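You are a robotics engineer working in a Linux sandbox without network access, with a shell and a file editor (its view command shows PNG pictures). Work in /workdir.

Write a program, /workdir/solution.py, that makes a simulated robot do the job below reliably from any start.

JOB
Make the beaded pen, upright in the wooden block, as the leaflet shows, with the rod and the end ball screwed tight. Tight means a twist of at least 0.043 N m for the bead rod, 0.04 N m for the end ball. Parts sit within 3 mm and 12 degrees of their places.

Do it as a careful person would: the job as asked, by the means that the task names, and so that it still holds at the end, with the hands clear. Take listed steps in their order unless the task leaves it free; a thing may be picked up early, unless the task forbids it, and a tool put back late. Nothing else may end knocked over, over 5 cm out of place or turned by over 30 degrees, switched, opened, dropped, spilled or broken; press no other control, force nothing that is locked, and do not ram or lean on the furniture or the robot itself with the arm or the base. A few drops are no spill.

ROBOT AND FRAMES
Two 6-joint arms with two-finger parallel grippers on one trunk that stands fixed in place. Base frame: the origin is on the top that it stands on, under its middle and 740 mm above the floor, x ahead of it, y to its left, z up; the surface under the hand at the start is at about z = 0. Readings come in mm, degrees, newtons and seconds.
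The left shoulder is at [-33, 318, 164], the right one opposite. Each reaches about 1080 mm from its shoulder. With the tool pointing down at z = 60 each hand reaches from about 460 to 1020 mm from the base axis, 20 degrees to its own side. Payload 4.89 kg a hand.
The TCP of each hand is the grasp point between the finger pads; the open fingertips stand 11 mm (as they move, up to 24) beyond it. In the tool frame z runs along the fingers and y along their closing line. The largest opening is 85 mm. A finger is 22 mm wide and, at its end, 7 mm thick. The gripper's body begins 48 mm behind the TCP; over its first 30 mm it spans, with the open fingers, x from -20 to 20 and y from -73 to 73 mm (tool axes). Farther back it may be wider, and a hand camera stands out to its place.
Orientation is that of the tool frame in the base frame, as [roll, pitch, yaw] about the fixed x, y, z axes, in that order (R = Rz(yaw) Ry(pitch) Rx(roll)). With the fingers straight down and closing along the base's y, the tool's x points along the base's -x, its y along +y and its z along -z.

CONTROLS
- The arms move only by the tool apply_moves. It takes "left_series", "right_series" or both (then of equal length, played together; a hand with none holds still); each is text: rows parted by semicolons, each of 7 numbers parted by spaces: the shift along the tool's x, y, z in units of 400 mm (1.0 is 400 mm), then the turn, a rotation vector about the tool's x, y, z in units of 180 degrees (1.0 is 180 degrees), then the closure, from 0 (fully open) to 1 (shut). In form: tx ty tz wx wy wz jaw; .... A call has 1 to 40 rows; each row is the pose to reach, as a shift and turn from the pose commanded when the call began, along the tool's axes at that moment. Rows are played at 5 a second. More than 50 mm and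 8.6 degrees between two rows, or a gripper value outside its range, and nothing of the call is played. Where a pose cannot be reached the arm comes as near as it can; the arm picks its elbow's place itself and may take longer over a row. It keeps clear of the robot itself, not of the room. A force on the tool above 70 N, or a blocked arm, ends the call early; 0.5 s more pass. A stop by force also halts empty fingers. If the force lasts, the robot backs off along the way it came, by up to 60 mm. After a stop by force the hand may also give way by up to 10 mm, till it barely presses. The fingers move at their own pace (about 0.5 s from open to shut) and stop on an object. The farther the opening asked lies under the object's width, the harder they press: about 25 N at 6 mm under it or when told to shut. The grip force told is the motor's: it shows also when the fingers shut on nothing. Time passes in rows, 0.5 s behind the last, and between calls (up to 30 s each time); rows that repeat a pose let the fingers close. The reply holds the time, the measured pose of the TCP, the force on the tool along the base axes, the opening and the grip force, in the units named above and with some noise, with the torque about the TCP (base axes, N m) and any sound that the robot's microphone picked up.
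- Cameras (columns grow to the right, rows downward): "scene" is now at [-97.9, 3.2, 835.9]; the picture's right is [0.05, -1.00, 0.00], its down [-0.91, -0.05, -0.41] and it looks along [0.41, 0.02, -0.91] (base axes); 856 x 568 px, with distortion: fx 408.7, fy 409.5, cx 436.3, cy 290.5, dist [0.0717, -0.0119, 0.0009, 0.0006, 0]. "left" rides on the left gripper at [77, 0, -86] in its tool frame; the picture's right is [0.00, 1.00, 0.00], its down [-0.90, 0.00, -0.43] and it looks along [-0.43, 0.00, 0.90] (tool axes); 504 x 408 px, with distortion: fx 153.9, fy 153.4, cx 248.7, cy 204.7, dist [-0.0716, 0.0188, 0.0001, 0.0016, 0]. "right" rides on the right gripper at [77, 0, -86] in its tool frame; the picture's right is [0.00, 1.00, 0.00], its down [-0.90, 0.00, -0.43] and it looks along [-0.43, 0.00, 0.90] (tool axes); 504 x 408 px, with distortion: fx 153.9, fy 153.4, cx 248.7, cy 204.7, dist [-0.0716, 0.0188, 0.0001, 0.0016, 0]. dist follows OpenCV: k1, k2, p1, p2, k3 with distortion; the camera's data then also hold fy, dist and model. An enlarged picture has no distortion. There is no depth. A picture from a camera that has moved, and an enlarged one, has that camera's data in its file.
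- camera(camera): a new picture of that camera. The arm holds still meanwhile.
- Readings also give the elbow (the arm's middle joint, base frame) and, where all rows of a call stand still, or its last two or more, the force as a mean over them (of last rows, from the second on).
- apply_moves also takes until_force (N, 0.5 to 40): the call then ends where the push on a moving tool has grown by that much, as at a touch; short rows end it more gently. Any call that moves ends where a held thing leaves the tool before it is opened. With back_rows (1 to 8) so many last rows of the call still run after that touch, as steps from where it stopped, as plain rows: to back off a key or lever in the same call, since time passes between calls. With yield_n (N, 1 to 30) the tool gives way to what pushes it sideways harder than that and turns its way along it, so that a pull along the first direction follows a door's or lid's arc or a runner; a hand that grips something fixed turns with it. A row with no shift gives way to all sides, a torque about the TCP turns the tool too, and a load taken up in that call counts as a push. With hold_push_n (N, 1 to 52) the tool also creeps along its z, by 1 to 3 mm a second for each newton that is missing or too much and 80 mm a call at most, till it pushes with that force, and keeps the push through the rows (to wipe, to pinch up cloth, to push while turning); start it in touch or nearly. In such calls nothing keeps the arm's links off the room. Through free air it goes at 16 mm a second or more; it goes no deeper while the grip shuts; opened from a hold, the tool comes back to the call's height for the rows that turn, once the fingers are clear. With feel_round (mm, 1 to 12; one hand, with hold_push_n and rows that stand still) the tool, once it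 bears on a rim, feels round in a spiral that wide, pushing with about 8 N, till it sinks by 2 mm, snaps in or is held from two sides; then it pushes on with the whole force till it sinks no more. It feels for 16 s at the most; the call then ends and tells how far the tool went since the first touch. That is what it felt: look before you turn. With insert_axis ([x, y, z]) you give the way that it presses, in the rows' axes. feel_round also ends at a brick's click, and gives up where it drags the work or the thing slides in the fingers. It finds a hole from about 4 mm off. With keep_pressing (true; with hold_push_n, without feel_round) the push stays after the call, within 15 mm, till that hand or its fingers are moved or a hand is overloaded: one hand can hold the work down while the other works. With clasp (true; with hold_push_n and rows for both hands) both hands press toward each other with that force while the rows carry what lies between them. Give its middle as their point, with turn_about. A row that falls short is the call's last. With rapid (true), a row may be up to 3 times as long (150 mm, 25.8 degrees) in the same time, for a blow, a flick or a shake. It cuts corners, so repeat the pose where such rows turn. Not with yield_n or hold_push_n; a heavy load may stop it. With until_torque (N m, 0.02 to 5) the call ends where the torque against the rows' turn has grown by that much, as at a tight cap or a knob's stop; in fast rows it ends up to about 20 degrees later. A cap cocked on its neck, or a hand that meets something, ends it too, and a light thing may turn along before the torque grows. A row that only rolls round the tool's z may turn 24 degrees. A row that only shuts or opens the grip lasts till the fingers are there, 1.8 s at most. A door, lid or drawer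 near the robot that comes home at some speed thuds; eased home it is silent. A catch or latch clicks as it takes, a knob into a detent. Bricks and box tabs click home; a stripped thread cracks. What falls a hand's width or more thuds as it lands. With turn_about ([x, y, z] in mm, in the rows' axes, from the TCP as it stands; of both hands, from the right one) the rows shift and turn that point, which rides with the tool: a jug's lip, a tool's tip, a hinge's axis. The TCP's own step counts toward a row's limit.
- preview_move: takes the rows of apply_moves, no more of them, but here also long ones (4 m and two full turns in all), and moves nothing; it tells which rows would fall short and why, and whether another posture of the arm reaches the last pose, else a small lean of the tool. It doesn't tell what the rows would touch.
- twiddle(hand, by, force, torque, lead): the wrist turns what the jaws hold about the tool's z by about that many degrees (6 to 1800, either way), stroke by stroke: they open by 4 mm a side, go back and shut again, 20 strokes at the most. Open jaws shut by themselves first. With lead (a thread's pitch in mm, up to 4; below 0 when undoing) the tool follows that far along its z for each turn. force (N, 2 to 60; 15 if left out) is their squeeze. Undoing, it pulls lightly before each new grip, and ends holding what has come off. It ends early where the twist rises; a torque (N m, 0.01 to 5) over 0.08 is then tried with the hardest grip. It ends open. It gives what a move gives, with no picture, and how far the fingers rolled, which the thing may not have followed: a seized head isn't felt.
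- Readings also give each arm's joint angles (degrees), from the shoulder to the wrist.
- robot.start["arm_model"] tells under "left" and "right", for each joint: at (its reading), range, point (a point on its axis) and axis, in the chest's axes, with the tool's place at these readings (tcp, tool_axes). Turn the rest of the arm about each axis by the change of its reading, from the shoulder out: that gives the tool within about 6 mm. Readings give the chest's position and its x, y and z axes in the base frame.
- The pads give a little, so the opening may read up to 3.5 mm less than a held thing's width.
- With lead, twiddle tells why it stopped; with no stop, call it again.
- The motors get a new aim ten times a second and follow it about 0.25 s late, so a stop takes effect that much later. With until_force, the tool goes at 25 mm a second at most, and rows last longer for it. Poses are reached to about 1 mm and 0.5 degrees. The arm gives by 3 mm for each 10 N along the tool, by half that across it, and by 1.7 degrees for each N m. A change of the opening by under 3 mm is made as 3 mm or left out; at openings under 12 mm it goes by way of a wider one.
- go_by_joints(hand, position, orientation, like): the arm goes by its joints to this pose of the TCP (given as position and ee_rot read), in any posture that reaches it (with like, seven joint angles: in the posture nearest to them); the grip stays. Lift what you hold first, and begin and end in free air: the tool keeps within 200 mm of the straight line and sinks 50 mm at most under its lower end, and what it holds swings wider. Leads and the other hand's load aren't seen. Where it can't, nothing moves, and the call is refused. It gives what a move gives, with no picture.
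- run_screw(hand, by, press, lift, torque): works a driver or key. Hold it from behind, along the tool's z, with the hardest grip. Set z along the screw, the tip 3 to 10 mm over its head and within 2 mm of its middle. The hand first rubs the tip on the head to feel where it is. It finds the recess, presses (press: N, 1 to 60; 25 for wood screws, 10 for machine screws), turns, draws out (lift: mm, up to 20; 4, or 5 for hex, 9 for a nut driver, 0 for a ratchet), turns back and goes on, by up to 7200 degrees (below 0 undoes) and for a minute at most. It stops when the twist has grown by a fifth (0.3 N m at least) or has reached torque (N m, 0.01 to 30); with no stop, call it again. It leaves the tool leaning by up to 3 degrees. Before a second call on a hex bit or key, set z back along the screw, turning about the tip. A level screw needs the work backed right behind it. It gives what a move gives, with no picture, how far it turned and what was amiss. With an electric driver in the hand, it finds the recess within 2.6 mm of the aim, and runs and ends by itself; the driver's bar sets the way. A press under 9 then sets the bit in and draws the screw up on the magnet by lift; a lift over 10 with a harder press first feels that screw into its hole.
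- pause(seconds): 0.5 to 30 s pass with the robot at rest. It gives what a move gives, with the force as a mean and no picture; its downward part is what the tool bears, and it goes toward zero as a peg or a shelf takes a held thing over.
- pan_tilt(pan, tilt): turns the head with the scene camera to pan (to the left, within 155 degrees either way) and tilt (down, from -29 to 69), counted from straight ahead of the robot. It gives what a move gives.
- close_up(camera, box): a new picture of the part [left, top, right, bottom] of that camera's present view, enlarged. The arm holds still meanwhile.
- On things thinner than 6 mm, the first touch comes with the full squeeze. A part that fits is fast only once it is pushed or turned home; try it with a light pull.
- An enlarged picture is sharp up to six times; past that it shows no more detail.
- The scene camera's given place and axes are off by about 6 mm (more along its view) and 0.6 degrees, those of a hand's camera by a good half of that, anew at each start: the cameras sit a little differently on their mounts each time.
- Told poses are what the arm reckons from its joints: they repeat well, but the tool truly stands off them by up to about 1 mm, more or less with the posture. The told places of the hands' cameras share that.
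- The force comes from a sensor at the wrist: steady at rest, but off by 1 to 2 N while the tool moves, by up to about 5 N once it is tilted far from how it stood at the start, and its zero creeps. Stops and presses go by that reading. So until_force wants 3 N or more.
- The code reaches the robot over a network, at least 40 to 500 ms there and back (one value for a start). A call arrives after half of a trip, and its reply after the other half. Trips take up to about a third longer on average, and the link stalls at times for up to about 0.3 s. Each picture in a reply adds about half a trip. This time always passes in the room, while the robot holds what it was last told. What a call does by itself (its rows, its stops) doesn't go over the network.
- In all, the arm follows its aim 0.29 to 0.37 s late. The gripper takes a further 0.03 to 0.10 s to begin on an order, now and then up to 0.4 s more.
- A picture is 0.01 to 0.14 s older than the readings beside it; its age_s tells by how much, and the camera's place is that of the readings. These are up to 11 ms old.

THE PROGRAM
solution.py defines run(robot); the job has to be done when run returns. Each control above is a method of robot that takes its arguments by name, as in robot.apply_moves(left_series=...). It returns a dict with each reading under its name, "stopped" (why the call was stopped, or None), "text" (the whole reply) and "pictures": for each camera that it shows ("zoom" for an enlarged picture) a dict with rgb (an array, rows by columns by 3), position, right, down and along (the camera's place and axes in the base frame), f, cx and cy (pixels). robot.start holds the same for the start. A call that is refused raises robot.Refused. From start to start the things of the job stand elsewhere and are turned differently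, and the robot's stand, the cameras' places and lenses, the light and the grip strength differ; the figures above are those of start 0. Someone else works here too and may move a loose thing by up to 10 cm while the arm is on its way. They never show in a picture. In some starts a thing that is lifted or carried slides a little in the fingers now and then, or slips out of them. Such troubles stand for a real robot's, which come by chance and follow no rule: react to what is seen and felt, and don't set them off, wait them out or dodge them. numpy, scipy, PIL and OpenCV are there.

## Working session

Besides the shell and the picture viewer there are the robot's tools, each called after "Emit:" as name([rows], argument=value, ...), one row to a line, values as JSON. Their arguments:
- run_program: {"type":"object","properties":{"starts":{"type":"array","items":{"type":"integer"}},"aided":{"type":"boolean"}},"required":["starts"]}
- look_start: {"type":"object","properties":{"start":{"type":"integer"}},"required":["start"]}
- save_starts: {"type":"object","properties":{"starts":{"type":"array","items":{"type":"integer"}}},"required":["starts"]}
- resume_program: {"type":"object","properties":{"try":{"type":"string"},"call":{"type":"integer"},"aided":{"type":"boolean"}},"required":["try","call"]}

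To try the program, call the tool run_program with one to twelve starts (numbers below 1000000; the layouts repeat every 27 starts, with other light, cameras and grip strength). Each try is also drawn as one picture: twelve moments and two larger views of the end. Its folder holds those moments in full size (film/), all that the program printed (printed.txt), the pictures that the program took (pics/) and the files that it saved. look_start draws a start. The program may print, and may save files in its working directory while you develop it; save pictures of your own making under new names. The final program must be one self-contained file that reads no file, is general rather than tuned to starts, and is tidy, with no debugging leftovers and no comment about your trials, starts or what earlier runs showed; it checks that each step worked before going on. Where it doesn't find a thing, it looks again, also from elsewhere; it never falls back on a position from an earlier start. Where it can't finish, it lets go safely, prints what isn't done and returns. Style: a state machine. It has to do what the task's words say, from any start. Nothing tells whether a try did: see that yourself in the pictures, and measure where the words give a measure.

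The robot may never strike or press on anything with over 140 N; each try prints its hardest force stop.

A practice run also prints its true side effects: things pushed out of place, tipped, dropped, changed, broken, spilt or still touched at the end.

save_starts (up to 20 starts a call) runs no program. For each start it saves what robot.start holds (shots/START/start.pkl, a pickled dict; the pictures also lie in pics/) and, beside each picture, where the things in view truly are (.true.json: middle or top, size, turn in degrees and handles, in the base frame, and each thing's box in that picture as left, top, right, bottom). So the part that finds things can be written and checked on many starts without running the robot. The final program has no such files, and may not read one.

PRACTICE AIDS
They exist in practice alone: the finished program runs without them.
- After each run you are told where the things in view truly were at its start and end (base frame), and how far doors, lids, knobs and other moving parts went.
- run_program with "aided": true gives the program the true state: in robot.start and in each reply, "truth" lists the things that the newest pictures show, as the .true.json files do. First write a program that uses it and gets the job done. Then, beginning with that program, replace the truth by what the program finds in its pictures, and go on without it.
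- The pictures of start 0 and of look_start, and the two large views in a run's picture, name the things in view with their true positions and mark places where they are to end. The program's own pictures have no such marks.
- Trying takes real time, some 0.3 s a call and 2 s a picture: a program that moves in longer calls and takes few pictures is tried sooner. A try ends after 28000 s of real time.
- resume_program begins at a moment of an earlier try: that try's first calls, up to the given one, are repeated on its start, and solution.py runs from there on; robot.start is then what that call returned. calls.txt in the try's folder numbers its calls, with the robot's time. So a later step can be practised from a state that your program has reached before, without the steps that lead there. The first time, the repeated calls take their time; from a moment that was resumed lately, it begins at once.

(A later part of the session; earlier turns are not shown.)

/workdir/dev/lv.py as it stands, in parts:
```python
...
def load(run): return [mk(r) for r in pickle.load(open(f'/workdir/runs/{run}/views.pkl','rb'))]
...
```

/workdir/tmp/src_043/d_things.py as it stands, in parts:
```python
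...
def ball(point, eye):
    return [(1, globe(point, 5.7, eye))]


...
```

```bash
cd /workdir && sed -n 1,390p src/e_job.py
```

```text
# --------------------------------------------------------------------------- the job

TRAVEL, SEARCH_HEIGHT = 235.0, 320.0
BLOCK_TO_LEAFLET = 172.0
LOOKOUTS = [(290, 100, 380), (320, 180, 330), (330, 0, 400), (280, -80, 380)]
# The left hand's way to its parking place, as x, y, z and yaw. It keeps the elbow in, off a wall beside the robot.
PARKING = [(300, 0, 300, 160), (300, 40, 520, 160), (220, 110, 660, 140), (90, 140, 690, 125)]
HOLD_HEIGHT, HOLD_REACH = 61.5, 16.0
# A part may have shifted or rolled in the fingers unseen, so later tries aim beside the place that was seen.
NUDGES = ((0, 0), (0, 0), (1.3, 0), (-1.3, 0), (0, 1.3), (0, -1.3), (2.6, 0), (-2.6, 0))
# The twist in N m that a thread has to bear, with a margin over what the job asks.
TIGHT = 0.055
MOST_TROUBLES, MOST_SET_DOWNS = 12, 20

Grip = namedtuple("Grip", "yaw lean merit")


class Job:
    """The state machine. Each state is a method that returns the next state."""

    def __init__(self, robot):
        self.robot, self.readings = robot, dict(robot.start)
        self.left, self.right = (Hand(robot, name, self.readings) for name in SIDE)
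        self.hand, self.carrier, self.again = self.left, self.right, self.start
        self.step, self.troubles, self.dropped = 0, Counter(), False
        self.layout, self.stock, self.surveys = {}, [], 0
        self.pen, self.source, self.leaflet_foot = np.zeros(3), None, None
        self.stray, self.hole_line, self.roll, self.set_downs = None, UP, 0.0, 0
        self.load, self.misses, self.holding_barrel = None, 0, False

    @property
    def part(self):
        return LEAFLET[min(self.step, len(LEAFLET) - 1)]

    @property
    def board(self):
        return "beads" if self.part in BEADS else "parts"

    @property
    def stack(self):
        """The height on the rod up to which the beads reach so far."""
        return CAP_TOP + sum(part.height for part in LEAFLET[:self.step] if part in BEADS)

    # ---- getting about

    def other(self, hand):
        return self.left if hand is self.right else self.right

    def handiest(self, point):
        """The hand that fetches a loose part: for a bead the nearer one, unless its own base is in the way."""
        near, far = sorted((self.left, self.right), key=lambda hand: apart(hand.base, point))
        return self.right if self.part is BALL else near if apart(near.base, point) > 235 else far

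    def follow(self, hand, way):
        side = SIDE[hand.name]
        for x, y, z, yaw in way:
            hand.go([x, side * y, z], 180 + side * (yaw - 180), 0)

    def park(self, hand):
        """Raise an arm over its own base, out of the other's way."""
        if not hand.parked:
            self.rise(hand)
            self.follow(hand, PARKING[1:] if hand.aim[2] > 320 else PARKING)
            hand.parked = True

    def use(self, hand):
        """Make a hand the working one."""
        if not self.holding_barrel:
            self.park(self.other(hand))
        if hand.parked:
            hand.parked = False
            self.follow(hand, PARKING[-2:0:-1])
        self.hand = hand
        return hand

    def rise(self, hand):
        if hand.lean > 50:
            hand.go(at_height(hand.aim, 280))
            hand.go(at_height(hand.aim, 340), lean=0)
        elif hand.aim[2] < TRAVEL - 2:
            hand.go(at_height(hand.aim, TRAVEL))

    def travel(self, place, yaw, lean=0.0):
        """Go up and across, to stand above a place at the travelling height. Past the leaflet the way is higher."""
        hand = self.hand
        self.rise(hand)
        if max(hand.aim[0], place[0]) > self.leaflet_foot + 50:
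            hand.go(at_height(hand.aim, SEARCH_HEIGHT))
            hand.go(at_height(place, SEARCH_HEIGHT), yaw, lean)
        hand.go(at_height(place, max(TRAVEL, place[2])), yaw, lean, rest=2)

    def lower(self, place, yaw=None, lean=None):
        """Go down through what should be free air. A moving hand's force reading is rough, so one stop is retried."""
        if not self.hand.slide(place, yaw, lean, step=5, until_force=5, rest=2):
            self.hand.go(place, yaw, lean, step=3, until_force=6, rest=2)

    def obstacles(self, hand, pen=True):
        """Balls that a hand keeps clear of, with their margins. The two tools may work close together."""
        other = self.other(hand).posture()
        found = [np.vstack([MAST, other.root, other.limb, other.wrist]) + [0, 0, 0, 12], other.tool - [0, 0, 0, 10]]
        if pen:
            found.append(capsule(at_height(self.pen, BLOCK_TOP), at_height(self.pen, ROD_TOP + 8), 12))
        return np.vstack(found)

    def find_grip(self, point, reach, leans=(0,), swing=0.0, pen=True, yaws=None):
        """The best Grip with which the working hand has room to hold a point and to swing clockwise round it.

        After each trouble it prefers another side, so that a new try has a new view.
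        """
        hand, options, aside = self.hand, [], (0, 70, -70)[self.troubles[self.step] % 3]
        obstacles, neutral = self.obstacles(hand, pen), hand.posture(point).neutral_yaw
        turns = np.arange(swing - 150, 151, 10) if yaws is None else (np.array(yaws) - neutral + 180) % 360 - 180
        for rank, lean in enumerate(leans):
            for yaw in neutral + turns:
                poses = [(point - reach * attitude(y, lean)[:, 2], y, lean)
                         for y in np.linspace(yaw, yaw - swing, 1 + int(np.ceil(swing / 45)))]
                poses.insert(0, (poses[0][0] + 60 * UP, yaw, lean))
                room = min(hand.posture(*pose).room(obstacles, self.leaflet_foot) for pose in poses)
                options.append((min(room, 30) - 0.03 * abs(yaw - swing / 2 - neutral - aside) - 5 * rank, poses))
        for merit, poses in sorted(options, key=lambda option: -option[0])[:25]:
            place, yaw, lean = poses[0]
            above = at_height(place, max(TRAVEL, place[2]))
            halfway = ((hand.aim + above) / 2, (hand.yaw + yaw) / 2, lean)
            if merit > -20 and hand.can_reach([halfway, (above, yaw, lean), *poses]):
                log('grip', yaw, lean, merit)
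                return Grip(yaw, lean, merit)
        return None

    def choose_grip(self, point, reach, leans=(0,), **needs):
        grip = self.find_grip(point, reach, leans, **needs)
        if not grip:
            raise Trouble(f"the {self.hand.name} hand finds no room at {np.round(point)}")
        return grip.yaw, grip.lean

    # ---- looking

    def look_round(self, wanted):
        """Find the block and the boards from above, from one lookout after another till `wanted` shows."""
        hand = self.hand
        for _ in LOOKOUTS:
            self.rise(hand)
            x, beyond, z = LOOKOUTS[self.surveys % len(LOOKOUTS)]
            hand.go([x, self.pen[1] - SIDE[hand.name] * beyond, z], 180, 0, rest=2)
            view = hand.look()
            table = view.plan(MAP_CORNER, MAP_SHAPE, 0, MAP_PITCH)
            hand.white = np.median(table[table.min(axis=2) > 0], axis=0)
            seen = survey(view)
            self.layout.update(seen)
            log('layout', seen)
            if "block" in seen and wanted in seen:
                if apart(self.pen, self.layout["block"][0]) > 6:
                    self.pen = self.layout["block"][0]
                if self.leaflet_foot is None:
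                    self.leaflet_foot = self.pen[0] + BLOCK_TO_LEAFLET
                return
            self.surveys += 1
        raise Trouble(f"the {wanted} cannot be seen")

    def sight(self, shape, guess, radius, what):
        """Find a shape near a guess in an enlarged picture. Gives the point and the view."""
        view = self.hand.zoom(guess)
        point, match = view.find(shape, guess, radius)
        log('sight', what, point, point - guess, match, view)
        if match < 0.4:
            raise Trouble(f"the {what} is not where it should be")
        return point, view

    def pinpoint(self, shape, z, what, turn, rise=0.0):
        """Place a shape on the pen from two sides; between the pictures the hand turns round the pen.

        Bright metal can show faintly, so a weak match counts if it lies where the pen is known to stand.
        """
        hand, guess = self.hand, at_height(self.pen, z)
        views = [hand.zoom(guess)]
        hand.go(yaw=hand.yaw + turn, about=guess, rest=2)
        views.append(hand.zoom(guess))
        point, match = find_in_all(views, shape, guess, 9, rise)
        log('pinpoint', what, point, point - guess, match, views)
        if match < np.interp(apart(point, guess), (0, 5), (0.3, 0.42)):
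            raise Trouble(f"the {what} is not where it should be")
        return point

    def look_down(self, shape, z, what, rise=0.0):
        """Place a shape on the pen with the empty hand, which ends above it."""
        yaw, _ = self.choose_grip(at_height(self.pen, TRAVEL), 0, swing=90, pen=False)
        self.travel(self.pen, yaw)
        return self.pinpoint(shape, z, what, -90, rise)

    def calibrate_camera(self, hand):
        """Learn how the camera sits on a hand by looking at the block's hole from all round."""
        self.use(hand)
        hand.camera_shift, hand.camera_turn = np.zeros(3), np.eye(3)
        self.look_round("block")
        spot, sightings = at_height(self.pen, BLOCK_TOP), []
        neutral = hand.posture(spot + 50 * UP).neutral_yaw
        self.travel(spot, neutral)

        def misses(x):
            hand.camera_shift, hand.camera_turn = x[:3], Rotation.from_rotvec(x[3:6], degrees=True).as_matrix()
            found = []
            for view, pixel in sightings:
                view.correct(hand.camera_shift, hand.camera_turn)
                found += list((view.pixels(at_height(x[6:], BLOCK_TOP)) - pixel) * view.grain(spot))
            return np.concatenate([found, x[:3] / 30, x[3:6] / 3.5])

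        for turn, height, back in ((0, 200, 0), (-90, 130, 0), (-90, 85, 0), (0, 85, 60), (0, 85, 0),
                                   (90, 85, 0), (90, 160, 60)):
            hand.go(at_height(spot, height) - back * heading(neutral + turn), neutral + turn, rest=2)
            point, view = self.sight(hole, spot, 14 if len(sightings) < 2 else 5, "block's hole")
            sightings.append((view, view.pixels(point)))
            fit = least_squares(misses, [0, 0, 0, 0, 0, 0, *spot[:2]])
            worst, spot = np.abs(misses(fit.x)[:-6]).max(), at_height(fit.x[6:], BLOCK_TOP)
        log('calibration', hand.name, fit.x, worst)
        if worst > 0.6:
            raise Trouble("the views of the block's hole do not agree")
        self.pen, hand.calibrated = spot, True

    def take_stock(self, turn):
        """Tell which bead stands on each peg of the bead board, with the camera turned aside by `turn`."""
        self.look_round("beads")
        hand, board = self.hand, self.layout["beads"]
        self.travel(board[0] + [25, 50, 0], hand.posture(at_height(board[0], TRAVEL)).neutral_yaw + turn)
        self.stock = []
        for seat in BEAD_SEATS:
            view = hand.zoom(on_board(board, seat, PINK.mark))
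            kinds = [(*recognise(view, hand.white, bead, on_board(board, seat, bead.mark), 10), bead)
                     for bead in dict.fromkeys(BEADS)]
            point, match, bead = max(kinds, key=lambda kind: kind[1])
            log('stock', seat, bead.name, match, point, view)
            if match > 0.45:
                self.stock.append((match, bead, point))

    def examine(self, above, guesses):
        """Look for the loose part at the guesses, from three sides. Gives its place, or None, and the views."""
        part, hand, views = self.part, self.hand, []
        for swing in (240, 120, 60):
            if grip := self.find_grip(above, 0, swing=swing):
                break
        else:
            return None, views
        self.travel(above, grip.yaw)
        self.lower(above)
        for turn in (0, swing / 2, swing):
            hand.go(yaw=grip.yaw - turn, rest=2)
            views.append(hand.zoom(np.mean(guesses, axis=0)))
        point, match = max((find_in_all(views, part.shape, guess, 4, 1.5) for guess in guesses), key=lambda fit: fit[1])
        log('examine', point, match, views, truth(self, part.name))
        likeness = {kind: sum(recognise(view, hand.white, kind, point, 1)[1] for view in views)
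                    for kind in {part, *BEADS}}
        log('   like', {k.name: round(v, 2) for k, v in likeness.items()})
        return point if match > 0.35 and likeness[part] >= max(0.4, *likeness.values()) else None, views

    def scan(self, patch, known):
        """For each new thing on a patch that is shaped like the loose part, yield the places where it may lie."""
        part, hand = self.part, self.use(self.handiest(patch))
        for back in (0, 60, 120):
            above = at_height(patch + back * unit(self.pen - patch), SEARCH_HEIGHT)
            if grip := self.find_grip(above, 0):
                break
        else:
            return
        self.travel(above, grip.yaw)
        view = hand.zoom(patch, 5)
        fits = [view.find(part.shape, guess, 1.5) for guess in view.likely_spots(part.shape, patch, 80)]
        log('search', hand.name, patch, back, view, [(p.round(), round(m, 2)) for p, m in fits if m > 0.25])
        for sighted, match in sorted(fits, key=lambda fit: apart(fit[0], patch)):
            if match < 0.45 or any(apart(sighted, spot) < 7 for spot in known):
                continue
            known.append(sighted)
            guesses = [view.on_level(sighted, floor + part.height / 2 + 0.5) for floor in (0, BOARD_TOP)]
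            # The leaflet pictures the parts, so over there the height is made sure of before a hand goes down.
            if sighted[0] > self.leaflet_foot:
                self.use(hand)
                if self.examine(above, guesses)[0] is None:
                    continue
            yield guesses

    # ---- handling

    def grip(self, part):
        opening = self.hand.set_fingers(0)
        log('gripped', opening, self.hand.reading('gripper_force'), self.hand.reading('contact_force'))
        if abs(opening - part.width) > 2:
            raise Trouble(f"the fingers shut to {opening:.1f} mm on the {part.name}")

    def lift(self, upright):
        """Grip the part at its source and lift it clear; `upright` is the line that is to stand upright."""
        hand = self.hand
        self.grip(self.part)
        self.load = Load(self.part, hand, self.source, upright)
        self.again = {BARREL: self.seat_barrel, CARTRIDGE: self.seat_cartridge, ROD: self.set_rod,
                      BALL: self.set_ball}.get(self.part, self.thread_bead if upright[2] == 1 else self.set_down)
        hand.go(hand.aim + 40 * UP, step=8)
        return self.again

    def let_go(self):
        self.hand.set_fingers(self.part.width + 8)
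        self.load, self.misses = None, 0

    def hand_place(self, point, yaw):
        """Where the hand stands when the load is upright with its lead at a point."""
        return point - attitude(yaw, self.load.lean) @ self.load.lead

    def clear_of(self, height):
        """The height of the load's lead at which the fingertips stand just above a height."""
        return height + 2 + FINGERTIP + abs(self.load.lean) / 5 - self.load.lead[2]

    def check_load(self):
        if abs(self.carrier.opening - self.part.width) > 2:
            raise Trouble("it has slipped from its place in the fingers")

    def aim_at(self, shape, mouth, what, hover, turn=0):
        """Bring the load's lead to the height `hover`, over a shape at the height `mouth` on the pen.

        The hand keeps room to turn clockwise by `turn` there. Gives the shape's place.
        """
        hand, load = self.hand, self.load
        deepest = at_height(self.pen, mouth - min(load.part.drop, 30))
        first, _ = self.choose_grip(deepest, load.lead[2], (load.lean,), swing=80 + turn, pen=False)
        spot = at_height(self.pen, hover) - (10 * heading(first) if load.part.drop else 0)
        if apart(hand.aim, self.hand_place(spot, first)) > 25:
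            self.travel(self.hand_place(spot, first), first, load.lean)
        hand.go(at_height(self.hand_place(spot, first), hand.aim[2]), first, rest=2)
        self.check_load()
        if load.part in (BARREL, ROD) and not load.gauge(hand):
            self.again = self.put_back
            raise Trouble("it has slid too far in the fingers")
        self.lower(self.hand_place(spot, first), first, load.lean)
        target = self.pinpoint(shape, mouth, what, -80)
        self.check_load()
        load.gauge(hand)
        yaw = hand.yaw
        if abs(load.lean - hand.lean) > 6:
            yaw, _ = self.choose_grip(deepest, load.lead[2], (load.lean,), pen=False)
        along, across = NUDGES[self.misses]
        aim = at_height(target, hover) + along * heading(yaw) + across * heading(yaw + 90)
        hand.go(self.hand_place(aim, yaw), yaw, load.lean, rest=2)
        return target

    def lead_height(self):
        return (self.hand.place + self.hand.axes @ self.load.lead)[2]

    def sink(self, height, force, step):
        """Lower the load till its lead is at a height or it touches. True if it touched."""
        hand = self.hand
        touched = hand.feel(hand.aim + (height - (hand.aim + hand.aim_axes @ self.load.lead)[2]) * UP, force, step)
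        log('sink', height, touched, self.lead_height(), hand.reading('contact_force'))
        return touched

    def enters(self, near, inside):
        """Lower the load briskly to `near` and gently on to `inside`. True if it got there."""
        if not self.sink(near, 5, 5) or self.lead_height() > near:
            self.sink(inside, 3, 0.7)
        return self.lead_height() < inside + 0.7

    def hold_barrel(self):
        """The barrel turns freely in the block, so the left hand holds it from the side."""
        if self.holding_barrel:
            return
        hand = self.use(self.left)
        obstacles, axis = self.obstacles(hand, pen=False), at_height(self.pen, HOLD_HEIGHT)
        # Where the rack is near, the hand comes down more steeply, so that the gripper's body clears it.
        rack = min(apart(axis, on_board(self.layout["parts"], (x, RACK_OFFSET), 0)) for x in range(-60, 61, 20))
        lean = np.interp(rack, (107, 147), (66, 73))

        def room(yaw):
            along = attitude(yaw, lean)[:, 2]
            places = [axis - (HOLD_REACH + back) * along + rise * UP for back, rise in ((0, 0), (40, 0), (40, 160))]
            return min(hand.posture(place, yaw, lean).room(obstacles, self.leaflet_foot) for place in places)
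        yaw = max(range(205, 281, 5), key=lambda yaw: min(room(yaw), 60) - 0.2 * abs(yaw - 240))
        log('hold', yaw, lean, [round(room(y)) for y in range(205, 281, 5)])
        ready = axis - (HOLD_REACH + 40) * attitude(yaw, lean)[:, 2]
        hand.go(at_height(ready, 340), yaw, 0, opening=36)
        hand.go(at_height(ready, 280), yaw, lean)
        hand.go(at_height(ready, 200))
        self.lower(ready)
        foot, view = self.sight(barrel_foot, at_height(self.pen, BLOCK_TOP), 5, "barrel")
        # This slanting view tells the barrel's place across the fingers better than its distance.
        across = view.tool_axes[:, 1]
        self.lower(hand.aim + axis + across * (across @ (foot - axis)) - view.from_tool([0, 0, HOLD_REACH]))
        self.holding_barrel = True
        self.grip(BARREL)

    def release_barrel(self):
        if self.holding_barrel:
            self.park(self.right)
            hand = self.hand = self.left
            hand.set_fingers(30)
```

```bash
cd /workdir && sed -n 390,770p src/e_job.py; cat dev/build.py
```

```text
            hand.set_fingers(30)
            hand.go(hand.aim - 40 * hand.aim_axes[:, 2], step=15)
            self.holding_barrel = False
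            self.rise(hand)

    def wrench(self, part, axis, spin, strain):
        """Grip, turn clockwise and let go. Gives the most twist that was felt.

        The hand spins by up to `spin`; where that is cut short or none, it turns on in small steps, by up to
        `strain`, and weighs the twist at each, because a faceted part slips through the fingers by fits.
        """
        hand, felt = self.hand, []
        self.grip(part)
        last = hand.yaw - spin - strain
        if not spin or not hand.slide(yaw=hand.yaw - spin, about=axis, until_torque=TIGHT):
            for yaw in np.arange(hand.yaw - 8, max(last, hand.yaw - strain) - 0.1, -8):
                hand.go(yaw=yaw, about=axis, turn_step=4)
                felt.append(hand.twist(axis))
        hand.set_fingers(part.width + 11)
        free = hand.twist(axis) if felt else 0.0
        log('wrench', hand.yaw, np.array(felt) - free, hand.reading('contact_force'), truth(self, 'ball', 'rod', 'barrel'))
        return max(felt, default=0.0) - free

    def next_part(self):
        print(f"{self.part.name}: in place")
        self.step, self.set_downs = self.step + 1, 0
        return self.locate if self.step < len(LEAFLET) else self.inspect

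    def after(self, trouble):
        """The state that follows a trouble."""
        print(f"{self.part.name}: {trouble}")
        self.troubles[self.step] += 1
        self.dropped = isinstance(trouble, Dropped)
        too_many = self.troubles[self.step] - MOST_TROUBLES
        return self.recover if too_many <= 0 else self.give_up if too_many <= 2 else None

    # ---- the states

    def start(self):
        for hand in (self.left, self.right):
            hand.go(at_height(hand.aim, max(hand.aim[2], 400)), opening=30)
        self.follow(self.right, [(330, 330, 620, 170), *PARKING[2:]])
        self.right.parked = True
        return self.calibrate

    def calibrate(self):
        self.again = self.calibrate
        for hand in (self.left, self.right):
            if not hand.calibrated:
                self.calibrate_camera(hand)
        return self.locate

    def locate(self):
        """Find where the next part stands."""
        part, self.again = self.part, self.locate
        if self.stray is not None:
            return self.search
        self.carrier = self.use(self.left if part in BEADS else self.right)
        if part in BEADS:
            for turn in (60, -30):
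                if not any(bead is part for _, bead, _ in self.stock):
                    self.take_stock(turn)
            choices = [entry for entry in self.stock if entry[1] is part]
            if not choices:
                self.stray = self.layout["beads"][0]
                return self.search
            best = max(choices, key=lambda entry: entry[0])
            self.stock = [entry for entry in self.stock if entry is not best]
            self.source = best[2]
        else:
            self.look_round("parts")
            self.source = on_board(self.layout["parts"], part.seat, part.mark)
        return self.pick

    def pick(self):
        part, hand, point = self.part, self.hand, self.source
        yaw, lean = self.choose_grip(point, part.reach, (0, -10, -20) if part in BEADS else (0,))
        along = attitude(yaw, lean)[:, 2]
        hand.jaw = 1 - 30 / FULL_OPENING
        self.travel(point - 42 * along, yaw, lean)
        for radius, reach in ((10, 42), (7, part.reach + abs(lean) / 10)):
            view = hand.zoom(point)
            found, match = recognise(view, hand.white, part, point, radius)
            log('pick', part.name, found, found - point, match, view)
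            # A small part that seems to shift as the hand comes nearer lies beside its peg, not on it.
            loose = not part.drop and reach < 42 and apart(found, point) > 1.5
            if match < 0.38 or loose:
                self.stray = point if loose or part is BALL else None
                raise Trouble("it is not where it should be")
            point = self.source = found
            self.lower(point - reach * along)
        return self.lift(UP)

    def search(self):
        """Look for a part that has come loose, over one patch of the table after another."""
        part, self.again = self.part, self.locate
        last, self.stray = at_height(self.stray, BOARD_TOP), None
        known = [point for _, _, point in self.stock]
        self.rise(self.hand)
        self.hand.set_fingers(30)
        for patch in sorted(last + box_points(220, 220, 0, 110), key=lambda patch: (
                apart(patch, last) > 200, self.handiest(patch) is not self.handiest(last), apart(patch, last))):
            for guesses in self.scan(patch, known):
                self.carrier = self.use(self.handiest(guesses[0]))
                point, views = self.examine(at_height(np.mean(guesses, axis=0), 80), guesses)
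                if point is not None:
                    self.source, self.hole_line = point, UP if part in (GOLD, BALL) else hole_axis(views, part, point)
                    log('hole', np.degrees(np.arccos(self.hole_line[2])), azimuth(self.hole_line))
                    return self.pick_loose
        raise Trouble("it has come loose and cannot be found")

    def pick_loose(self):
        """Take a part off a flat surface. One that lies on its side is taken along its hole, to be rolled upright."""
        part, hand, point = self.part, self.hand, self.source
        self.stray, floor = point, BOARD_TOP * (point[2] > BOARD_TOP)
        others, tilt = clutter(self.layout, floor), np.degrees(np.arccos(self.hole_line[2]))

        def clearance(yaw, ahead):
            offsets = np.abs((others[:, :2] - (point + ahead * heading(yaw))[:2]) @ attitude(yaw)[:2, :2])
            return ((offsets - [HALF_FINGER, part.width / 2 + 11]).max(axis=1) - others[:, 2]).min()

        toward = azimuth(self.hole_line)
        ways = [(tilt, 5.5, [toward]), (180 - tilt, 5.5, [toward + 180])] if tilt > 18 else []
        ways += [(0, ahead, range(0, 360, 10)) for ahead in (0, 6, -6)]
        for least, (self.roll, ahead, yaws) in product((0, -4), ways):
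            if grip := self.find_grip(point, 19, yaws=[yaw for yaw in yaws if clearance(yaw, ahead) > least]):
                break
        else:
            raise Trouble("the fingers find no room round it")
        place = at_height(point + ahead * heading(grip.yaw), floor + FINGERTIP)
        hand.go(at_height(hand.aim, 100), opening=part.width + 7)
        hand.go(at_height(place, 100), grip.yaw)
        self.lower(place + 4 * UP)
        hand.feel(place - 2 * UP, 3, 0.5)
        log('floor', hand.place - place, self.roll, ahead)
        hand.go(hand.aim + (hand.place[2] - hand.aim[2] + 0.9) * UP)
        self.stray = None
        return self.lift(self.hole_line if tilt > 18 else UP)

    def set_down(self):
        """Put the load on a flat place of its board, rolled over if need be, to be taken afresh."""
        hand, self.again = self.use(self.carrier), self.set_down
        roll = min(self.roll, 45)
        spots = [on_board(self.layout[self.board], place, BOARD_TOP) for place in FREE_PLACES[self.board]]
        options = [(grip, spot) for spot in spots if (grip := self.find_grip(spot, 27, sorted({roll, 0.6 * roll})[::-1]))]
        if not options:
            raise Trouble("there is no room to set it down")
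        (yaw, lean, _), spot = max(options, key=lambda option: option[0].merit)
        axes = attitude(yaw, lean)
        place = at_height(spot - axes @ self.load.point, BOARD_TOP + axes[2] @ [HALF_FINGER, 0, -FINGERTIP])
        self.travel(place, yaw, lean)
        self.lower(place + 6 * UP)
        hand.feel(place - 2 * UP, 3, 0.7)
        log('set down', hand.place - place, lean, truth(self, self.part.name))
        self.let_go()
        self.stray, self.roll, self.again = spot, 0.0, self.locate
        self.set_downs += 1
        if self.set_downs > MOST_SET_DOWNS:
            raise Trouble("it does not come upright")
        return self.locate

    def put_back(self):
        """Return the load to where it came from, to be taken afresh."""
        hand = self.use(self.carrier)
        place, yaw, lean = self.load.origin
        self.travel(place, yaw, lean)
        if hand.feel(place, 5, 4):
            hand.feel(place, 5, 2)
        log('put back', hand.place - place, truth(self, self.part.name))
        self.let_go()
        self.again = self.locate
        return self.locate

    def seat_barrel(self):
        self.pen = self.aim_at(hole, BLOCK_TOP, "block's hole", 77)
        if not self.enters(51, 42):
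            self.hand.press(6, 2)
        if self.lead_height() > 43:
            return self.retry
        self.sink(BARREL_TOP - BARREL.drop + 1, 6, 3)
        return self.leave

    def seat_cartridge(self):
        self.aim_at(barrel_top, BARREL_TOP, "barrel", 101)
        if not self.enters(92, 77):
            return self.retry
        self.sink(self.clear_of(BARREL_TOP), 6, 3)
        return self.leave

    def set_rod(self):
        self.aim_at(barrel_top, BARREL_TOP, "barrel", 124)
        if not self.enters(105, 100.3):
            return self.retry
        self.sink(CAP_TOP - 1, 3, 0.5)
        return self.leave

    def thread_bead(self):
        on_tip = ROD_TOP + self.part.height / 2
        self.aim_at(rod_tip(ROD_TOP - self.stack), ROD_TOP, "rod's tip", on_tip + 17)
        if not self.enters(on_tip + 3, on_tip - 4.5):
            return self.retry
        self.sink(max(self.clear_of(self.stack), self.clear_of(ROD_TOP - 69)), 6, 3)
        return self.leave

    def set_ball(self):
        """Push the ball on lightly, start its thread, and try it with a light pull."""
        self.hold_barrel()
        hand = self.use(self.right)
        self.aim_at(rod_tip(7), ROD_TOP, "rod's tip", 196, turn=160)
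        self.sink(181, 5, 5)
        hanging = hand.push()
        self.sink(BALL_CENTRE - 2, 3, 0.7)
        hand.slide(yaw=hand.yaw - 158, about=hand.aim + hand.aim_axes @ self.load.point, hold_push_n=4)
        log('turned', hand.yaw, self.lead_height(), hand.reading('contact_force'), truth(self, 'ball', 'rod'))
        home = hand.aim
        for lift in (1.5, 3, 4.5, 6):
            hand.go(home + lift * UP, step=1)
            pull = hanging - hand.push()
            log('pull', lift, pull)
            if pull > 2.5:
                hand.go(home + UP, step=1)
                return self.leave
        return self.retry

    def retry(self):
        """The part did not go on: draw it back and aim again."""
        self.hand.go(self.hand.aim + 20 * UP, step=8)
        self.misses = (self.misses + 1) % (2 if self.part is BALL else len(NUDGES))
        log('NOTE miss', self.misses, truth(self, self.part.name))
        if self.misses:
            return self.again
        if not self.part.drop:
            # A round part may have rolled in the fingers; set down on its flat end, it rights itself.
            self.again = self.set_down
        raise Trouble("it does not go on")

    def leave(self):
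        """Let go of the part and draw back, to look at it."""
        self.let_go()
        self.again = self.check
        return self.check

    def check(self):
        """See that the part is on the pen, from one side after another."""
        part, hand = self.part, self.use(self.carrier)
        shape, z = {BARREL: (barrel_top, BARREL_TOP), CARTRIDGE: (cartridge_top(9), CARTRIDGE_TOP),
                    ROD: (ROD.shape, ROD_TOP + THREAD_LENGTH), BALL: (ball, BALL_CENTRE + 1.5)
                    }.get(part, (part.shape, self.stack + part.height / 2))
        spot, above = at_height(self.pen, z), at_height(self.pen, 42 + (ROD_TOP if part in BEADS else z))
        if apart(hand.aim, above) > 25:
            self.travel(above, self.choose_grip(above, 0, pen=False)[0])
        hand.go(at_height(hand.aim, above[2]), step=20)
        neutral = hand.posture().neutral_yaw
        for yaw in (hand.yaw, neutral, neutral + 60, neutral - 60):
            hand.go(above, yaw, 0, opening=30, rest=2)
            view = hand.zoom(spot)
            point, match = recognise(view, hand.white, part._replace(shape=shape), spot, 6)
            log('check', part.name, point, point - spot, match, view, truth(self, part.name, 'block'))
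            if match > 0.42:
                if part is BARREL:
                    self.pen = point
                return self.screw_rod if part is ROD else self.screw_ball if part is BALL else self.next_part()
        self.again = self.locate
        raise Trouble("it is not on the pen")

    def screw_rod(self):
        """Spin the rod down by its tip."""
        self.again = self.screw_rod
        self.hold_barrel()
        hand = self.use(self.right)
        tip = self.look_down(ROD.shape, ROD_TOP + 1, "rod's tip", rise=2)
        first = hand.posture(tip).neutral_yaw + 120
        place = at_height(tip, ROD_TOP - 6)
        self.lower(place, first)
        for stroke in range(5):
            hand.go(place - 0.5 * stroke * UP, first)
            self.grip(ROD)
            hand.go(hand.aim - 0.6 * UP, first - 240)
            hand.set_fingers(16)
        log(truth(self, 'rod', 'barrel'))
        return self.tighten_rod

    def tighten_rod(self):
        """The thin rod slips in the fingers, so its cap takes the last of the turn, from a slant."""
        hand = self.hand
        axis = at_height(self.look_down(rod_cap, CAP_TOP, "rod's cap", rise=1), CAP_TOP - 4)
        first, lean = self.choose_grip(axis, 18, (-25, 25), swing=40, pen=False)
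        place = axis - 18 * attitude(first, lean)[:, 2]
        hand.jaw = 1 - 24 / FULL_OPENING
        self.travel(place, first, lean)
        self.lower(place)
        for stroke in range(6):
            tight = self.wrench(BARREL, axis, 0, 40 - 4 * (stroke % 2)) > TIGHT
            if tight:
                break
            hand.go(yaw=first - 4 * (1 - stroke % 2), about=axis)
        hand.go(at_height(hand.aim, TRAVEL), step=15)
        if not tight:
            raise Trouble("it does not come tight")
        self.release_barrel()
        return self.next_part()

    def screw_ball(self):
        self.again = self.screw_ball
        self.hold_barrel()
        hand = self.use(self.right)
        centre = self.look_down(ball, BALL_CENTRE + 1, "ball", rise=2)
        first = hand.posture(centre).neutral_yaw + 130
        self.lower(at_height(centre, BALL_CENTRE + 1.5 + BALL.reach), first)
        for _ in range(8):
            if self.wrench(BALL, centre, 236, 24) > TIGHT:
                break
            hand.go(hand.aim - 0.4 * UP, first)
        else:
            raise Trouble("it does not come tight")
        self.rise(hand)
        self.release_barrel()
        return self.next_part()

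    def inspect(self):
        """See that the finished pen stands upright; it can lean a little in its hole."""
        self.again = self.inspect
        hand = self.use(self.right)
        hand.set_fingers(30)
        centre = self.look_down(ball, BALL_CENTRE, "ball", rise=2)
        foot = self.pinpoint(barrel_foot, BLOCK_TOP, "barrel", 90)
        log('inspect', centre, foot, apart(centre, foot), truth(self, 'ball', 'block'))
        if apart(centre, foot) > 2:
            self.lower(at_height(centre, BALL_CENTRE + BALL.reach))
            self.grip(BALL)
            hand.go(at_height(foot, hand.aim[2]), step=1, rest=2)
            hand.set_fingers(30)
            raise Trouble("the pen leaned, and has been set straight")
        print("The pen is finished.")
        return None

    def recover(self):
        """After a trouble: take stock of the hands, look round afresh, and go back to the step."""
        part, hand = self.part, self.carrier
        if self.load and abs(hand.set_fingers(0) - part.width) > 2 - (part is ROD):
            log('LOST', part.name, hand.opening, truth(self, part.name))
            if hand.opening < 1 and (self.dropped or part.drop):
                self.load, self.misses, self.again = None, 0, self.locate
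            else:
                # It is caught somewhere else between the fingers, and would fall if they opened here.
                self.roll, self.again = 0.0, self.put_back if part.drop else self.set_down
        if not self.load:
            hand.set_fingers(max(30, hand.opening))
        self.release_barrel()
        self.use(hand)
        self.stock = []
        self.look_round("block")
        log(truth(self, part.name))
        return self.again

    def give_up(self):
        """Put back what is held, and clear the hands."""
        self.release_barrel()
        if self.load:
            self.put_back()
        self.rise(self.hand)
        return None


def run(robot):
    job = Job(robot)
    state = job.start
    while state:
        log('==', state.__name__, job.readings["time"])
        try:
            state = state()
        except (Trouble, robot.Refused) as trouble:
            log('TROUBLE', trouble)
            state = job.after(trouble)
    if job.step < len(LEAFLET):
        print("Not done:", ", ".join(part.name for part in LEAFLET[job.step:]))
# build.py [extra.py ...] -> dev solution.py
import sys,glob
src=''.join(open(f).read() for f in sorted(glob.glob('/workdir/src/*.py')))
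open('/workdir/solution.py','w').write(src+''.join('\n'+open(f).read() for f in sys.argv[1:])+'\n'+open('/workdir/dev/rec.py').read())
```

```bash
cd /workdir && cat tmp/t4.py tmp/t6.py tmp/t7.py; cat dev/x8.py; cat dev/rec.py
```

```text
exec(open('/workdir/dev/lv.py').read())
import re
def cases(pat='046_*'):
    for d in sorted(glob.glob('/workdir/runs/'+pat)):
        R=pickle.load(open(d+'/views.pkl','rb'))
        for l in open(d+'/log.txt'):
            m=re.match(r"\[\d+\] examine \[(.*?)\] (\S+) \[#(\d+), #(\d+), #(\d+)\] \[\('end ball', \[(.*?)\], (\S+), (\d+)",l)
            if m and float(m[2])>0.43 and abs(float(m[1].split()[2])-24)<2:
                yield d[-7:],[mk(R[int(m[k])]) for k in (3,4,5)],np.array(m[1].split(),float),float(m[7]),int(m[8])
if __name__=='__main__':
    ims=[];lab=[]
    for d,V,p,yaw,tilt in cases():
        for v in V:
            q,_=v.find(ball,p,1.0); ims.append(crop(v,q,half=52,k=1.7)); lab.append('%s %d'%(d[-2:],tilt))
    mont(ims,9,'/workdir/tmp/a.png',(176,176),lab)
exec(open('/workdir/tmp/t4.py').read().split("if __name__")[0])
import time
def axes_(step,top):
    return np.array([np.sin(t)*heading(a)+np.cos(t)*UP for t in np.radians(np.arange(0,top+1,step)) for a in np.arange(0,360,step/max(np.sin(t),0.01))])
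A=axes_(8,180); out=[]
shapes=[lambda p,e:[(1,ring(p,5.9,e,-50,50))],lambda p,e:[(1,ring(p-5.3*UP,r,e)) for r in (3.2,2.1)]]
for d,V,p,yaw,tilt in cases('047_*'):
    M=np.zeros((2,len(A),3,2)); B=np.zeros((len(A),3))
    for j,v in enumerate(V):
        B[:,j]=A@unit(p-v.eye); s0=v.slopes
        sp=p+box_points(0.6,0.6,0,0.3)
        for g,gain in enumerate((1,0.25)):
            v.slopes=s0*gain
            for i,a in enumerate(A):
                for k,sh in enumerate(shapes):
                    if (abs(B[i,j])<0.8 if k==0 else B[i,j]>0.1):
                        pts,n,w=v.trace(tipped(sh,a)(p,v.eye)); sh_=v.pixels(sp)-v.pixels(p)
                        S=sample(v.slopes,(pts[None]+sh_[:,None]).reshape(-1,2)).reshape(len(sp),len(pts),6)
                        M[g,i,j,k]=(v.edginess(S,n[:,:1],n[:,1:])@w).max()
    out.append((d,tilt,M,B,p)); print(d[-2:],tilt,end='; ',flush=True)
pickle.dump((A,out),open('/workdir/tmp/ball.pkl','wb'))
import pickle,numpy as np,itertools
A,out=pickle.load(open('/workdir/tmp/ball.pkl','rb')); T=np.degrees(np.arccos(A[:,2].clip(-1,1)))
def run(g,cb,fb,b0,b1,w,bonus,show=False):
    ok=0; mg=[]
    for d,tilt,M,B,p in out:
        S=((M[g,:,:,0]-b0)*(abs(B)<cb)+w*(M[g,:,:,1]-b1)*(B>fb)).sum(1); S[0]+=bonus
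        good=abs(T-tilt)<17; m=S[good].max()-S[~good].max(); mg.append(m); ok+=m>0
        if show: print(d[-2:],tilt,round(T[S.argmax()]),'%.2f'%m,end=' | ')
    return ok,np.sort(mg)[:3].round(2),round(np.mean(np.minimum(mg,0.15)),3)
R=[]
for g,cb,fb,b0,b1,w,bonus in itertools.product((0,1),(0.5,0.6,0.7,0.8),(0.1,0.25),(0.1,0.15,0.2,0.25,0.3,0.4,0.5),(0.1,0.2,0.3,0.4,0.5),(1,2),(0,0.1,0.2)):
    r=run(g,cb,fb,b0,b1,w,bonus); R.append((r[0],r[2],(g,cb,fb,b0,b1,w,bonus),r[1]))
R.sort(key=lambda r:(-r[0],-r[1])); print(len(out))
for r in R[:6]+[r for r in R if r[2][0]==0][:3]: print(r)
run(*R[0][2],show=True)
# roll the ball again and again, to collect views of it
def _cal(self):
    self.again=self.calibrate
    if not self.right.calibrated: self.calibrate_camera(self.right)
    self.step=10; return self.locate
Job.calibrate=_cal
Job.board=property(lambda s:'beads')
_lift0=Job.lift; _N=[0]
def _lift(self,upright):
    _lift0(self,upright); _N[0]+=1
    if _N[0]>9: self.put_back(); return None
    self.roll=[0,45,45,30,45,45,30,45,45,45][_N[0]-1]; self.again=self.set_down
    return self.set_down
Job.lift=_lift
MOST_TROUBLES=3
# ---- dev recorder
import pickle, sys as _sys
np.set_printoptions(precision=2,suppress=True,linewidth=200)
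_INHAND=[]; _SEEN={}; _REC=[]; _TAG=['']; _LOG=open('log.txt','w'); _JOB=[]; _CALLS=[0]
_V0=View.__init__
def _vinit(self,picture,hand):
    _V0(self,picture,hand)
    names=[]; f=_sys._getframe(2)
    while f and len(names)<4: names.append(f.f_code.co_name); f=f.f_back
    pic=dict(picture); pic['rgb']=cv2.imencode('.png',picture['rgb'])[1]
    self.idx=len(_REC); j=_JOB[0] if _JOB else None
    _REC.append(dict(pic=pic,hand=hand.name,place=hand.place,axes=hand.axes,shift=hand.camera_shift,turn=hand.camera_turn,white=hand.white,w=hand.opening,tag=_TAG[0],who=names,step=j and j.step,held=j and j.load and j.load.point,axis=j and j.load and j.load.axis,pen=j and j.pen,time=hand.readings.get('time'),finds=[]))
View.__init__=_vinit
View.__repr__=lambda s:'#%d'%s.idx
_F0=View.find
def _find(self,shape,guess,radius,sideways=None):
    r=_F0(self,shape,guess,radius,sideways); _REC[self.idx]['finds'].append((np.array(guess),radius,r[0],r[1],shape(r[0],self.eye))); return r
View.find=_find
def _fmt(a):
    if isinstance(a,(float,np.floating)): return '%.3g'%a if abs(a)<1 else '%.1f'%a
    return str(a)
def log(*a): _LOG.write('[%d] '%_CALLS[0]+' '.join(_fmt(x) for x in a)+'\n'); _LOG.flush()
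def truth(job,*keys):
    job=_JOB[0]
    return [(t['name'][:8],t['centre'],t['yaw'],t['tilt']) for t in job.readings.get('truth') or [] if any(k in t['name'] for k in keys)]
_J0=Job.__init__
def _jinit(self,robot): _JOB.append(self); _J0(self,robot)
Job.__init__=_jinit
class _Spy:
    def __init__(s,r):
        for t in r.start.get('truth') or []: _SEEN.setdefault(t['name'],[]).append(np.array(t['centre']))
        s._r=r; s.start=dict(r.start); s.Refused=r.Refused
        if 'RESUME' in globals(): s.start['pictures']={h:dict(l,rgb=np.zeros((408,504,3))) for h,l in LENS.items()}
    def __getattr__(s,n):
        f=getattr(s._r,n)
        def g(**k):
            _CALLS[0]+=1; r=f(**k)
            for t in r.get('truth') or []:
                key=t['name']; c=np.array(t['centre']); L=_SEEN.setdefault(key,[])
                if key!='mica tub' and len(L) and min(np.linalg.norm(c[:2]-o[:2]) for o in L)>8 and c[2]<60 and not(_JOB[0].step and np.linalg.norm(c[:2]-_JOB[0].pen[:2])<8 and 'block' not in key) and min(np.linalg.norm(c[:2]-np.array(r.get(h+'_position',[9e3]*3))[:2]) for h in('left','right'))>25: log('  MOVED',key,L[-1],c,t['yaw'],t['tilt']); L.append(c)
                elif not len(L): L.append(c)
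            j=_JOB[0]
            if j.load is None: _INHAND.clear()
            elif r.get('truth') and j.carrier.name+'_position' in r:
                c=[t for t in r['truth'] if j.part.name in t['name']]; P=np.array(r[j.carrier.name+'_position'])
                if c:
                    t=min(c,key=lambda t:np.linalg.norm(t['centre']-P)); A=Rotation.from_euler('xyz',r[j.carrier.name+'_ee_rot'],degrees=True).as_matrix()
                    q=np.array([*(A.T@(t['centre']-P)),t['tilt']])
                    if np.linalg.norm(q[:3])<80:
                        if not _INHAND: _INHAND.append(q)
                        elif (np.abs(q-_INHAND[-1])/[1,1,1,1.6]).max()>1.9 and r[j.carrier.name+'_opening']<j.part.width+3: log('  SLID',j.part.name,_INHAND[-1],q,'at',P); _INHAND.append(q)
            if r.get('stopped'): log('  STOP',n,r['stopped'][:90],r[_JOB[0].hand.name+'_position'],r[_JOB[0].hand.name+'_contact_force'])
            if n=='apply_moves':
                if 'as far as' in r['text']: log('  SHORT',r['text'][r['text'].index('as far as'):][:160].split('\n')[0])
                for l in r['text'].split('\n'):
                    if 'sound' in l or 'heard' in l or 'microphone' in l: log('  SOUND',l[:160])
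            return r
        return g
_run=run
def run(robot):
    try: _run(_Spy(robot))
    finally: pickle.dump(_REC,open('views.pkl','wb'))
```

```bash
cd /workdir && cat > tmp/t8.py <<'E'
import pickle,numpy as np
A,out=pickle.load(open('/workdir/tmp/ball.pkl','rb')); T=np.degrees(np.arccos(A[:,2].clip(-1,1)))
for g,b0,b1 in ((1,0.1,0.2),(0,0.25,0.4)):
  print('gain',g)
  for d,tilt,M,B,p in sorted(out,key=lambda o:o[1]):
    S=((M[g,:,:,0]-b0)*(abs(B)<0.5)+2*(M[g,:,:,1]-b1)*(B>0.1)).sum(1)
    F=((M[g,:,:,1]-b1)*(B>0.1)).sum(1); F1=(M[g,:,:,1]*(B>0.1)).max(1)
    print(d[-2:],tilt,'->',round(T[S.argmax()]),'%.2f'%S.max(),'up %.2f'%S[0],' flat only',round(T[F.argmax()]),'%.2f'%F.max(),'single',round(T[F1.argmax()]),'%.2f'%F1.max())
E
python3 tmp/t8.py
```

```text
gain 1
t0 0 -> 88 0.68 up 0.00  flat only 120 0.33 single 120 0.45
10 0 -> 96 0.41 up 0.00  flat only 88 0.23 single 88 0.43
t4 0 -> 88 0.66 up 0.00  flat only 88 0.30 single 88 0.45
t7 0 -> 144 0.40 up 0.00  flat only 96 0.17 single 120 0.39
t7 0 -> 120 0.52 up 0.00  flat only 120 0.25 single 120 0.39
t0 45 -> 120 0.72 up 0.00  flat only 120 0.35 single 120 0.46
10 63 -> 72 0.52 up 0.00  flat only 112 0.24 single 96 0.42
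10 63 -> 88 0.57 up 0.00  flat only 88 0.31 single 96 0.45
t4 63 -> 64 0.52 up 0.00  flat only 96 0.22 single 120 0.46
t7 64 -> 72 0.66 up 0.00  flat only 120 0.28 single 120 0.43
t7 69 -> 72 0.64 up 0.00  flat only 120 0.25 single 104 0.44
10 74 -> 72 0.50 up 0.00  flat only 72 0.18 single 96 0.44
10 81 -> 80 0.67 up 0.00  flat only 128 0.23 single 112 0.42
t4 81 -> 80 0.49 up 0.00  flat only 88 0.20 single 112 0.43
10 101 -> 104 0.59 up 0.00  flat only 120 0.35 single 120 0.45
t7 101 -> 96 0.86 up 0.00  flat only 120 0.27 single 120 0.44
t4 104 -> 104 1.28 up 0.00  flat only 104 0.37 single 128 0.40
10 123 -> 120 1.41 up 0.00  flat only 120 0.44 single 120 0.46
t4 123 -> 120 1.34 up 0.00  flat only 128 0.42 single 120 0.46
t4 123 -> 120 1.68 up 0.00  flat only 120 0.54 single 120 0.46
t7 123 -> 120 1.85 up 0.00  flat only 120 0.64 single 128 0.54
t0 146 -> 136 1.78 up 0.00  flat only 152 0.57 single 152 0.45
t0 146 -> 136 1.79 up 0.00  flat only 144 0.66 single 152 0.49
10 146 -> 144 1.44 up 0.00  flat only 144 0.43 single 96 0.44
10 146 -> 144 1.38 up 0.00  flat only 152 0.45 single 96 0.42
t4 146 -> 144 1.48 up 0.00  flat only 152 0.44 single 96 0.44
t4 146 -> 144 2.06 up 0.00  flat only 152 0.81 single 152 0.51
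t7 146 -> 136 1.39 up 0.00  flat only 152 0.64 single 152 0.45
t7 146 -> 152 1.66 up 0.00  flat only 152 0.83 single 152 0.63
t0 165 -> 168 1.61 up 0.00  flat only 168 0.81 single 168 0.58
t0 165 -> 168 1.11 up 0.00  flat only 168 0.55 single 96 0.46
t0 165 -> 168 0.73 up 0.00  flat only 168 0.37 single 96 0.46
t4 165 -> 168 1.14 up 0.00  flat only 168 0.57 single 168 0.44
t7 165 -> 168 1.69 up 0.00  flat only 168 0.84 single 160 0.61
t0 180 -> 176 1.18 up 0.00  flat only 176 0.59 single 120 0.47
t0 180 -> 176 1.17 up 0.00  flat only 176 0.59 single 96 0.47
gain 0
t0 0 -> 88 0.97 up 0.00  flat only 88 0.39 single 88 0.72
10 0 -> 96 0.58 up 0.00  flat only 88 0.32 single 88 0.71
t4 0 -> 88 0.92 up 0.00  flat only 88 0.42 single 88 0.74
t7 0 -> 144 0.66 up 0.00  flat only 88 0.27 single 96 0.67
t7 0 -> 120 0.71 up 0.00  flat only 120 0.36 single 88 0.66
t0 45 -> 128 0.71 up 0.00  flat only 120 0.35 single 112 0.69
10 63 -> 72 0.65 up 0.00  flat only 112 0.31 single 96 0.69
10 63 -> 88 0.66 up 0.00  flat only 88 0.38 single 88 0.72
t4 63 -> 64 0.79 up 0.00  flat only 88 0.33 single 120 0.71
t7 64 -> 72 0.84 up 0.00  flat only 120 0.31 single 120 0.66
t7 69 -> 72 0.81 up 0.00  flat only 120 0.30 single 104 0.70
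10 74 -> 72 0.69 up 0.00  flat only 72 0.24 single 96 0.71
10 81 -> 80 0.98 up 0.00  flat only 128 0.30 single 112 0.68
t4 81 -> 80 0.62 up 0.00  flat only 96 0.25 single 112 0.68
10 101 -> 96 0.69 up 0.00  flat only 104 0.38 single 96 0.71
t7 101 -> 96 1.08 up 0.00  flat only 112 0.30 single 120 0.69
t4 104 -> 104 1.44 up 0.00  flat only 104 0.40 single 128 0.67
10 123 -> 120 1.80 up 0.00  flat only 120 0.52 single 120 0.72
t4 123 -> 120 1.77 up 0.00  flat only 120 0.52 single 120 0.70
t4 123 -> 120 2.03 up 0.00  flat only 120 0.60 single 120 0.68
t7 123 -> 120 2.24 up 0.00  flat only 120 0.72 single 128 0.78
t0 146 -> 136 1.99 up 0.00  flat only 152 0.67 single 88 0.70
t0 146 -> 136 2.09 up 0.00  flat only 144 0.76 single 96 0.74
10 146 -> 144 1.70 up 0.00  flat only 144 0.52 single 96 0.71
10 146 -> 144 1.46 up 0.00  flat only 152 0.52 single 96 0.70
t4 146 -> 144 1.49 up 0.00  flat only 144 0.49 single 96 0.71
t4 146 -> 144 2.29 up 0.00  flat only 152 0.92 single 152 0.74
t7 146 -> 136 1.81 up 0.00  flat only 152 0.81 single 144 0.72
t7 146 -> 136 1.86 up 0.00  flat only 144 0.92 single 152 0.86
t0 165 -> 168 1.86 up 0.00  flat only 168 0.93 single 168 0.84
t0 165 -> 168 1.27 up 0.00  flat only 168 0.63 single 96 0.72
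t0 165 -> 168 0.75 up 0.00  flat only 168 0.37 single 96 0.73
t4 165 -> 168 1.28 up 0.00  flat only 168 0.64 single 168 0.67
t7 165 -> 168 1.90 up 0.00  flat only 168 0.95 single 160 0.86
t0 180 -> 176 1.34 up 0.00  flat only 176 0.67 single 120 0.72
t0 180 -> 176 1.26 up 0.00  flat only 176 0.63 single 96 0.74
```

```bash
cd /workdir && python3 dev/build.py && cp -r src tmp/src_048 && cat dev/x6.py && cat dev/ev.sh dev/lg.sh
```

```text
# forced troubles
_lift0=Job.lift; _DONE=set()
def _lift(self,upright):
    hand=self.hand; rng=np.random.default_rng(int(self.layout['block'][0][0])*100+self.step)
    if self.step in _DONE: return _lift0(self,upright)
    _DONE.add(self.step)
    if self.part.drop:
        slide={BARREL:rng.choice([8,19]),CARTRIDGE:rng.choice([4,12]),ROD:rng.choice([10,20,36])}[self.part]
        log('NOTE forced slide',self.part.name,slide)
        self.grip(self.part); load=Load(self.part,hand,self.source,upright)
        hand.set_fingers(self.part.width+6); hand.go(hand.aim+slide*UP,step=8,rest=2)
        nxt=_lift0(self,upright); self.load=load; return nxt
    nxt=_lift0(self,upright)
    if self.part is BALL or rng.random()<0.45:
        log('NOTE forced drop',self.part.name)
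        hand.go(at_height(hand.aim,rng.choice([130,200,235]))+[4,0,0]); hand.set_fingers(self.part.width+4); self.robot.pause(seconds=3); hand.set_fingers(0)
        raise Trouble('dropped')
    return nxt
Job.lift=_lift
# ev.sh N [tail]: events of the runs numbered N
for d in /workdir/runs/$1_*; do echo "## $(basename $d) $(tail -1 $d/calls.txt)"; grep 'STOP\|MOVED\|SHORT\|SOUND\|SLID\|LOST\|TROUBLE\|NOTE' $d/log.txt | sed 's/apply_moves stopped in//;s/the force on the tool changed by as much as was asked; the/touch/' | grep -v "touch\|it sank\|torque grew" | cut -c1-200; [ -n "$2" ] && tail -$2 $d/log.txt | cut -c1-230; done; true
# lg.sh RUN FROM TO [extra grep -v pattern]: compact log between call numbers
awk -v a=$2 -v b=$3 '{n=substr($1,2)+0} n>=a&&n<=b' /workdir/runs/$1/log.txt | grep -v "tint\|board \|layout\|   felt\|\] grip \|\] sight\|stock\|search .* \[\]\$${4:+\|$4}" | sed "s/np.float64//g;s/array//g;s/apply_moves stopped in//;s/the force on the tool changed by as much as was asked; the/touch/;s/\.0\([],]\)/\1/g;s/  */ /g" | cut -c1-200
```

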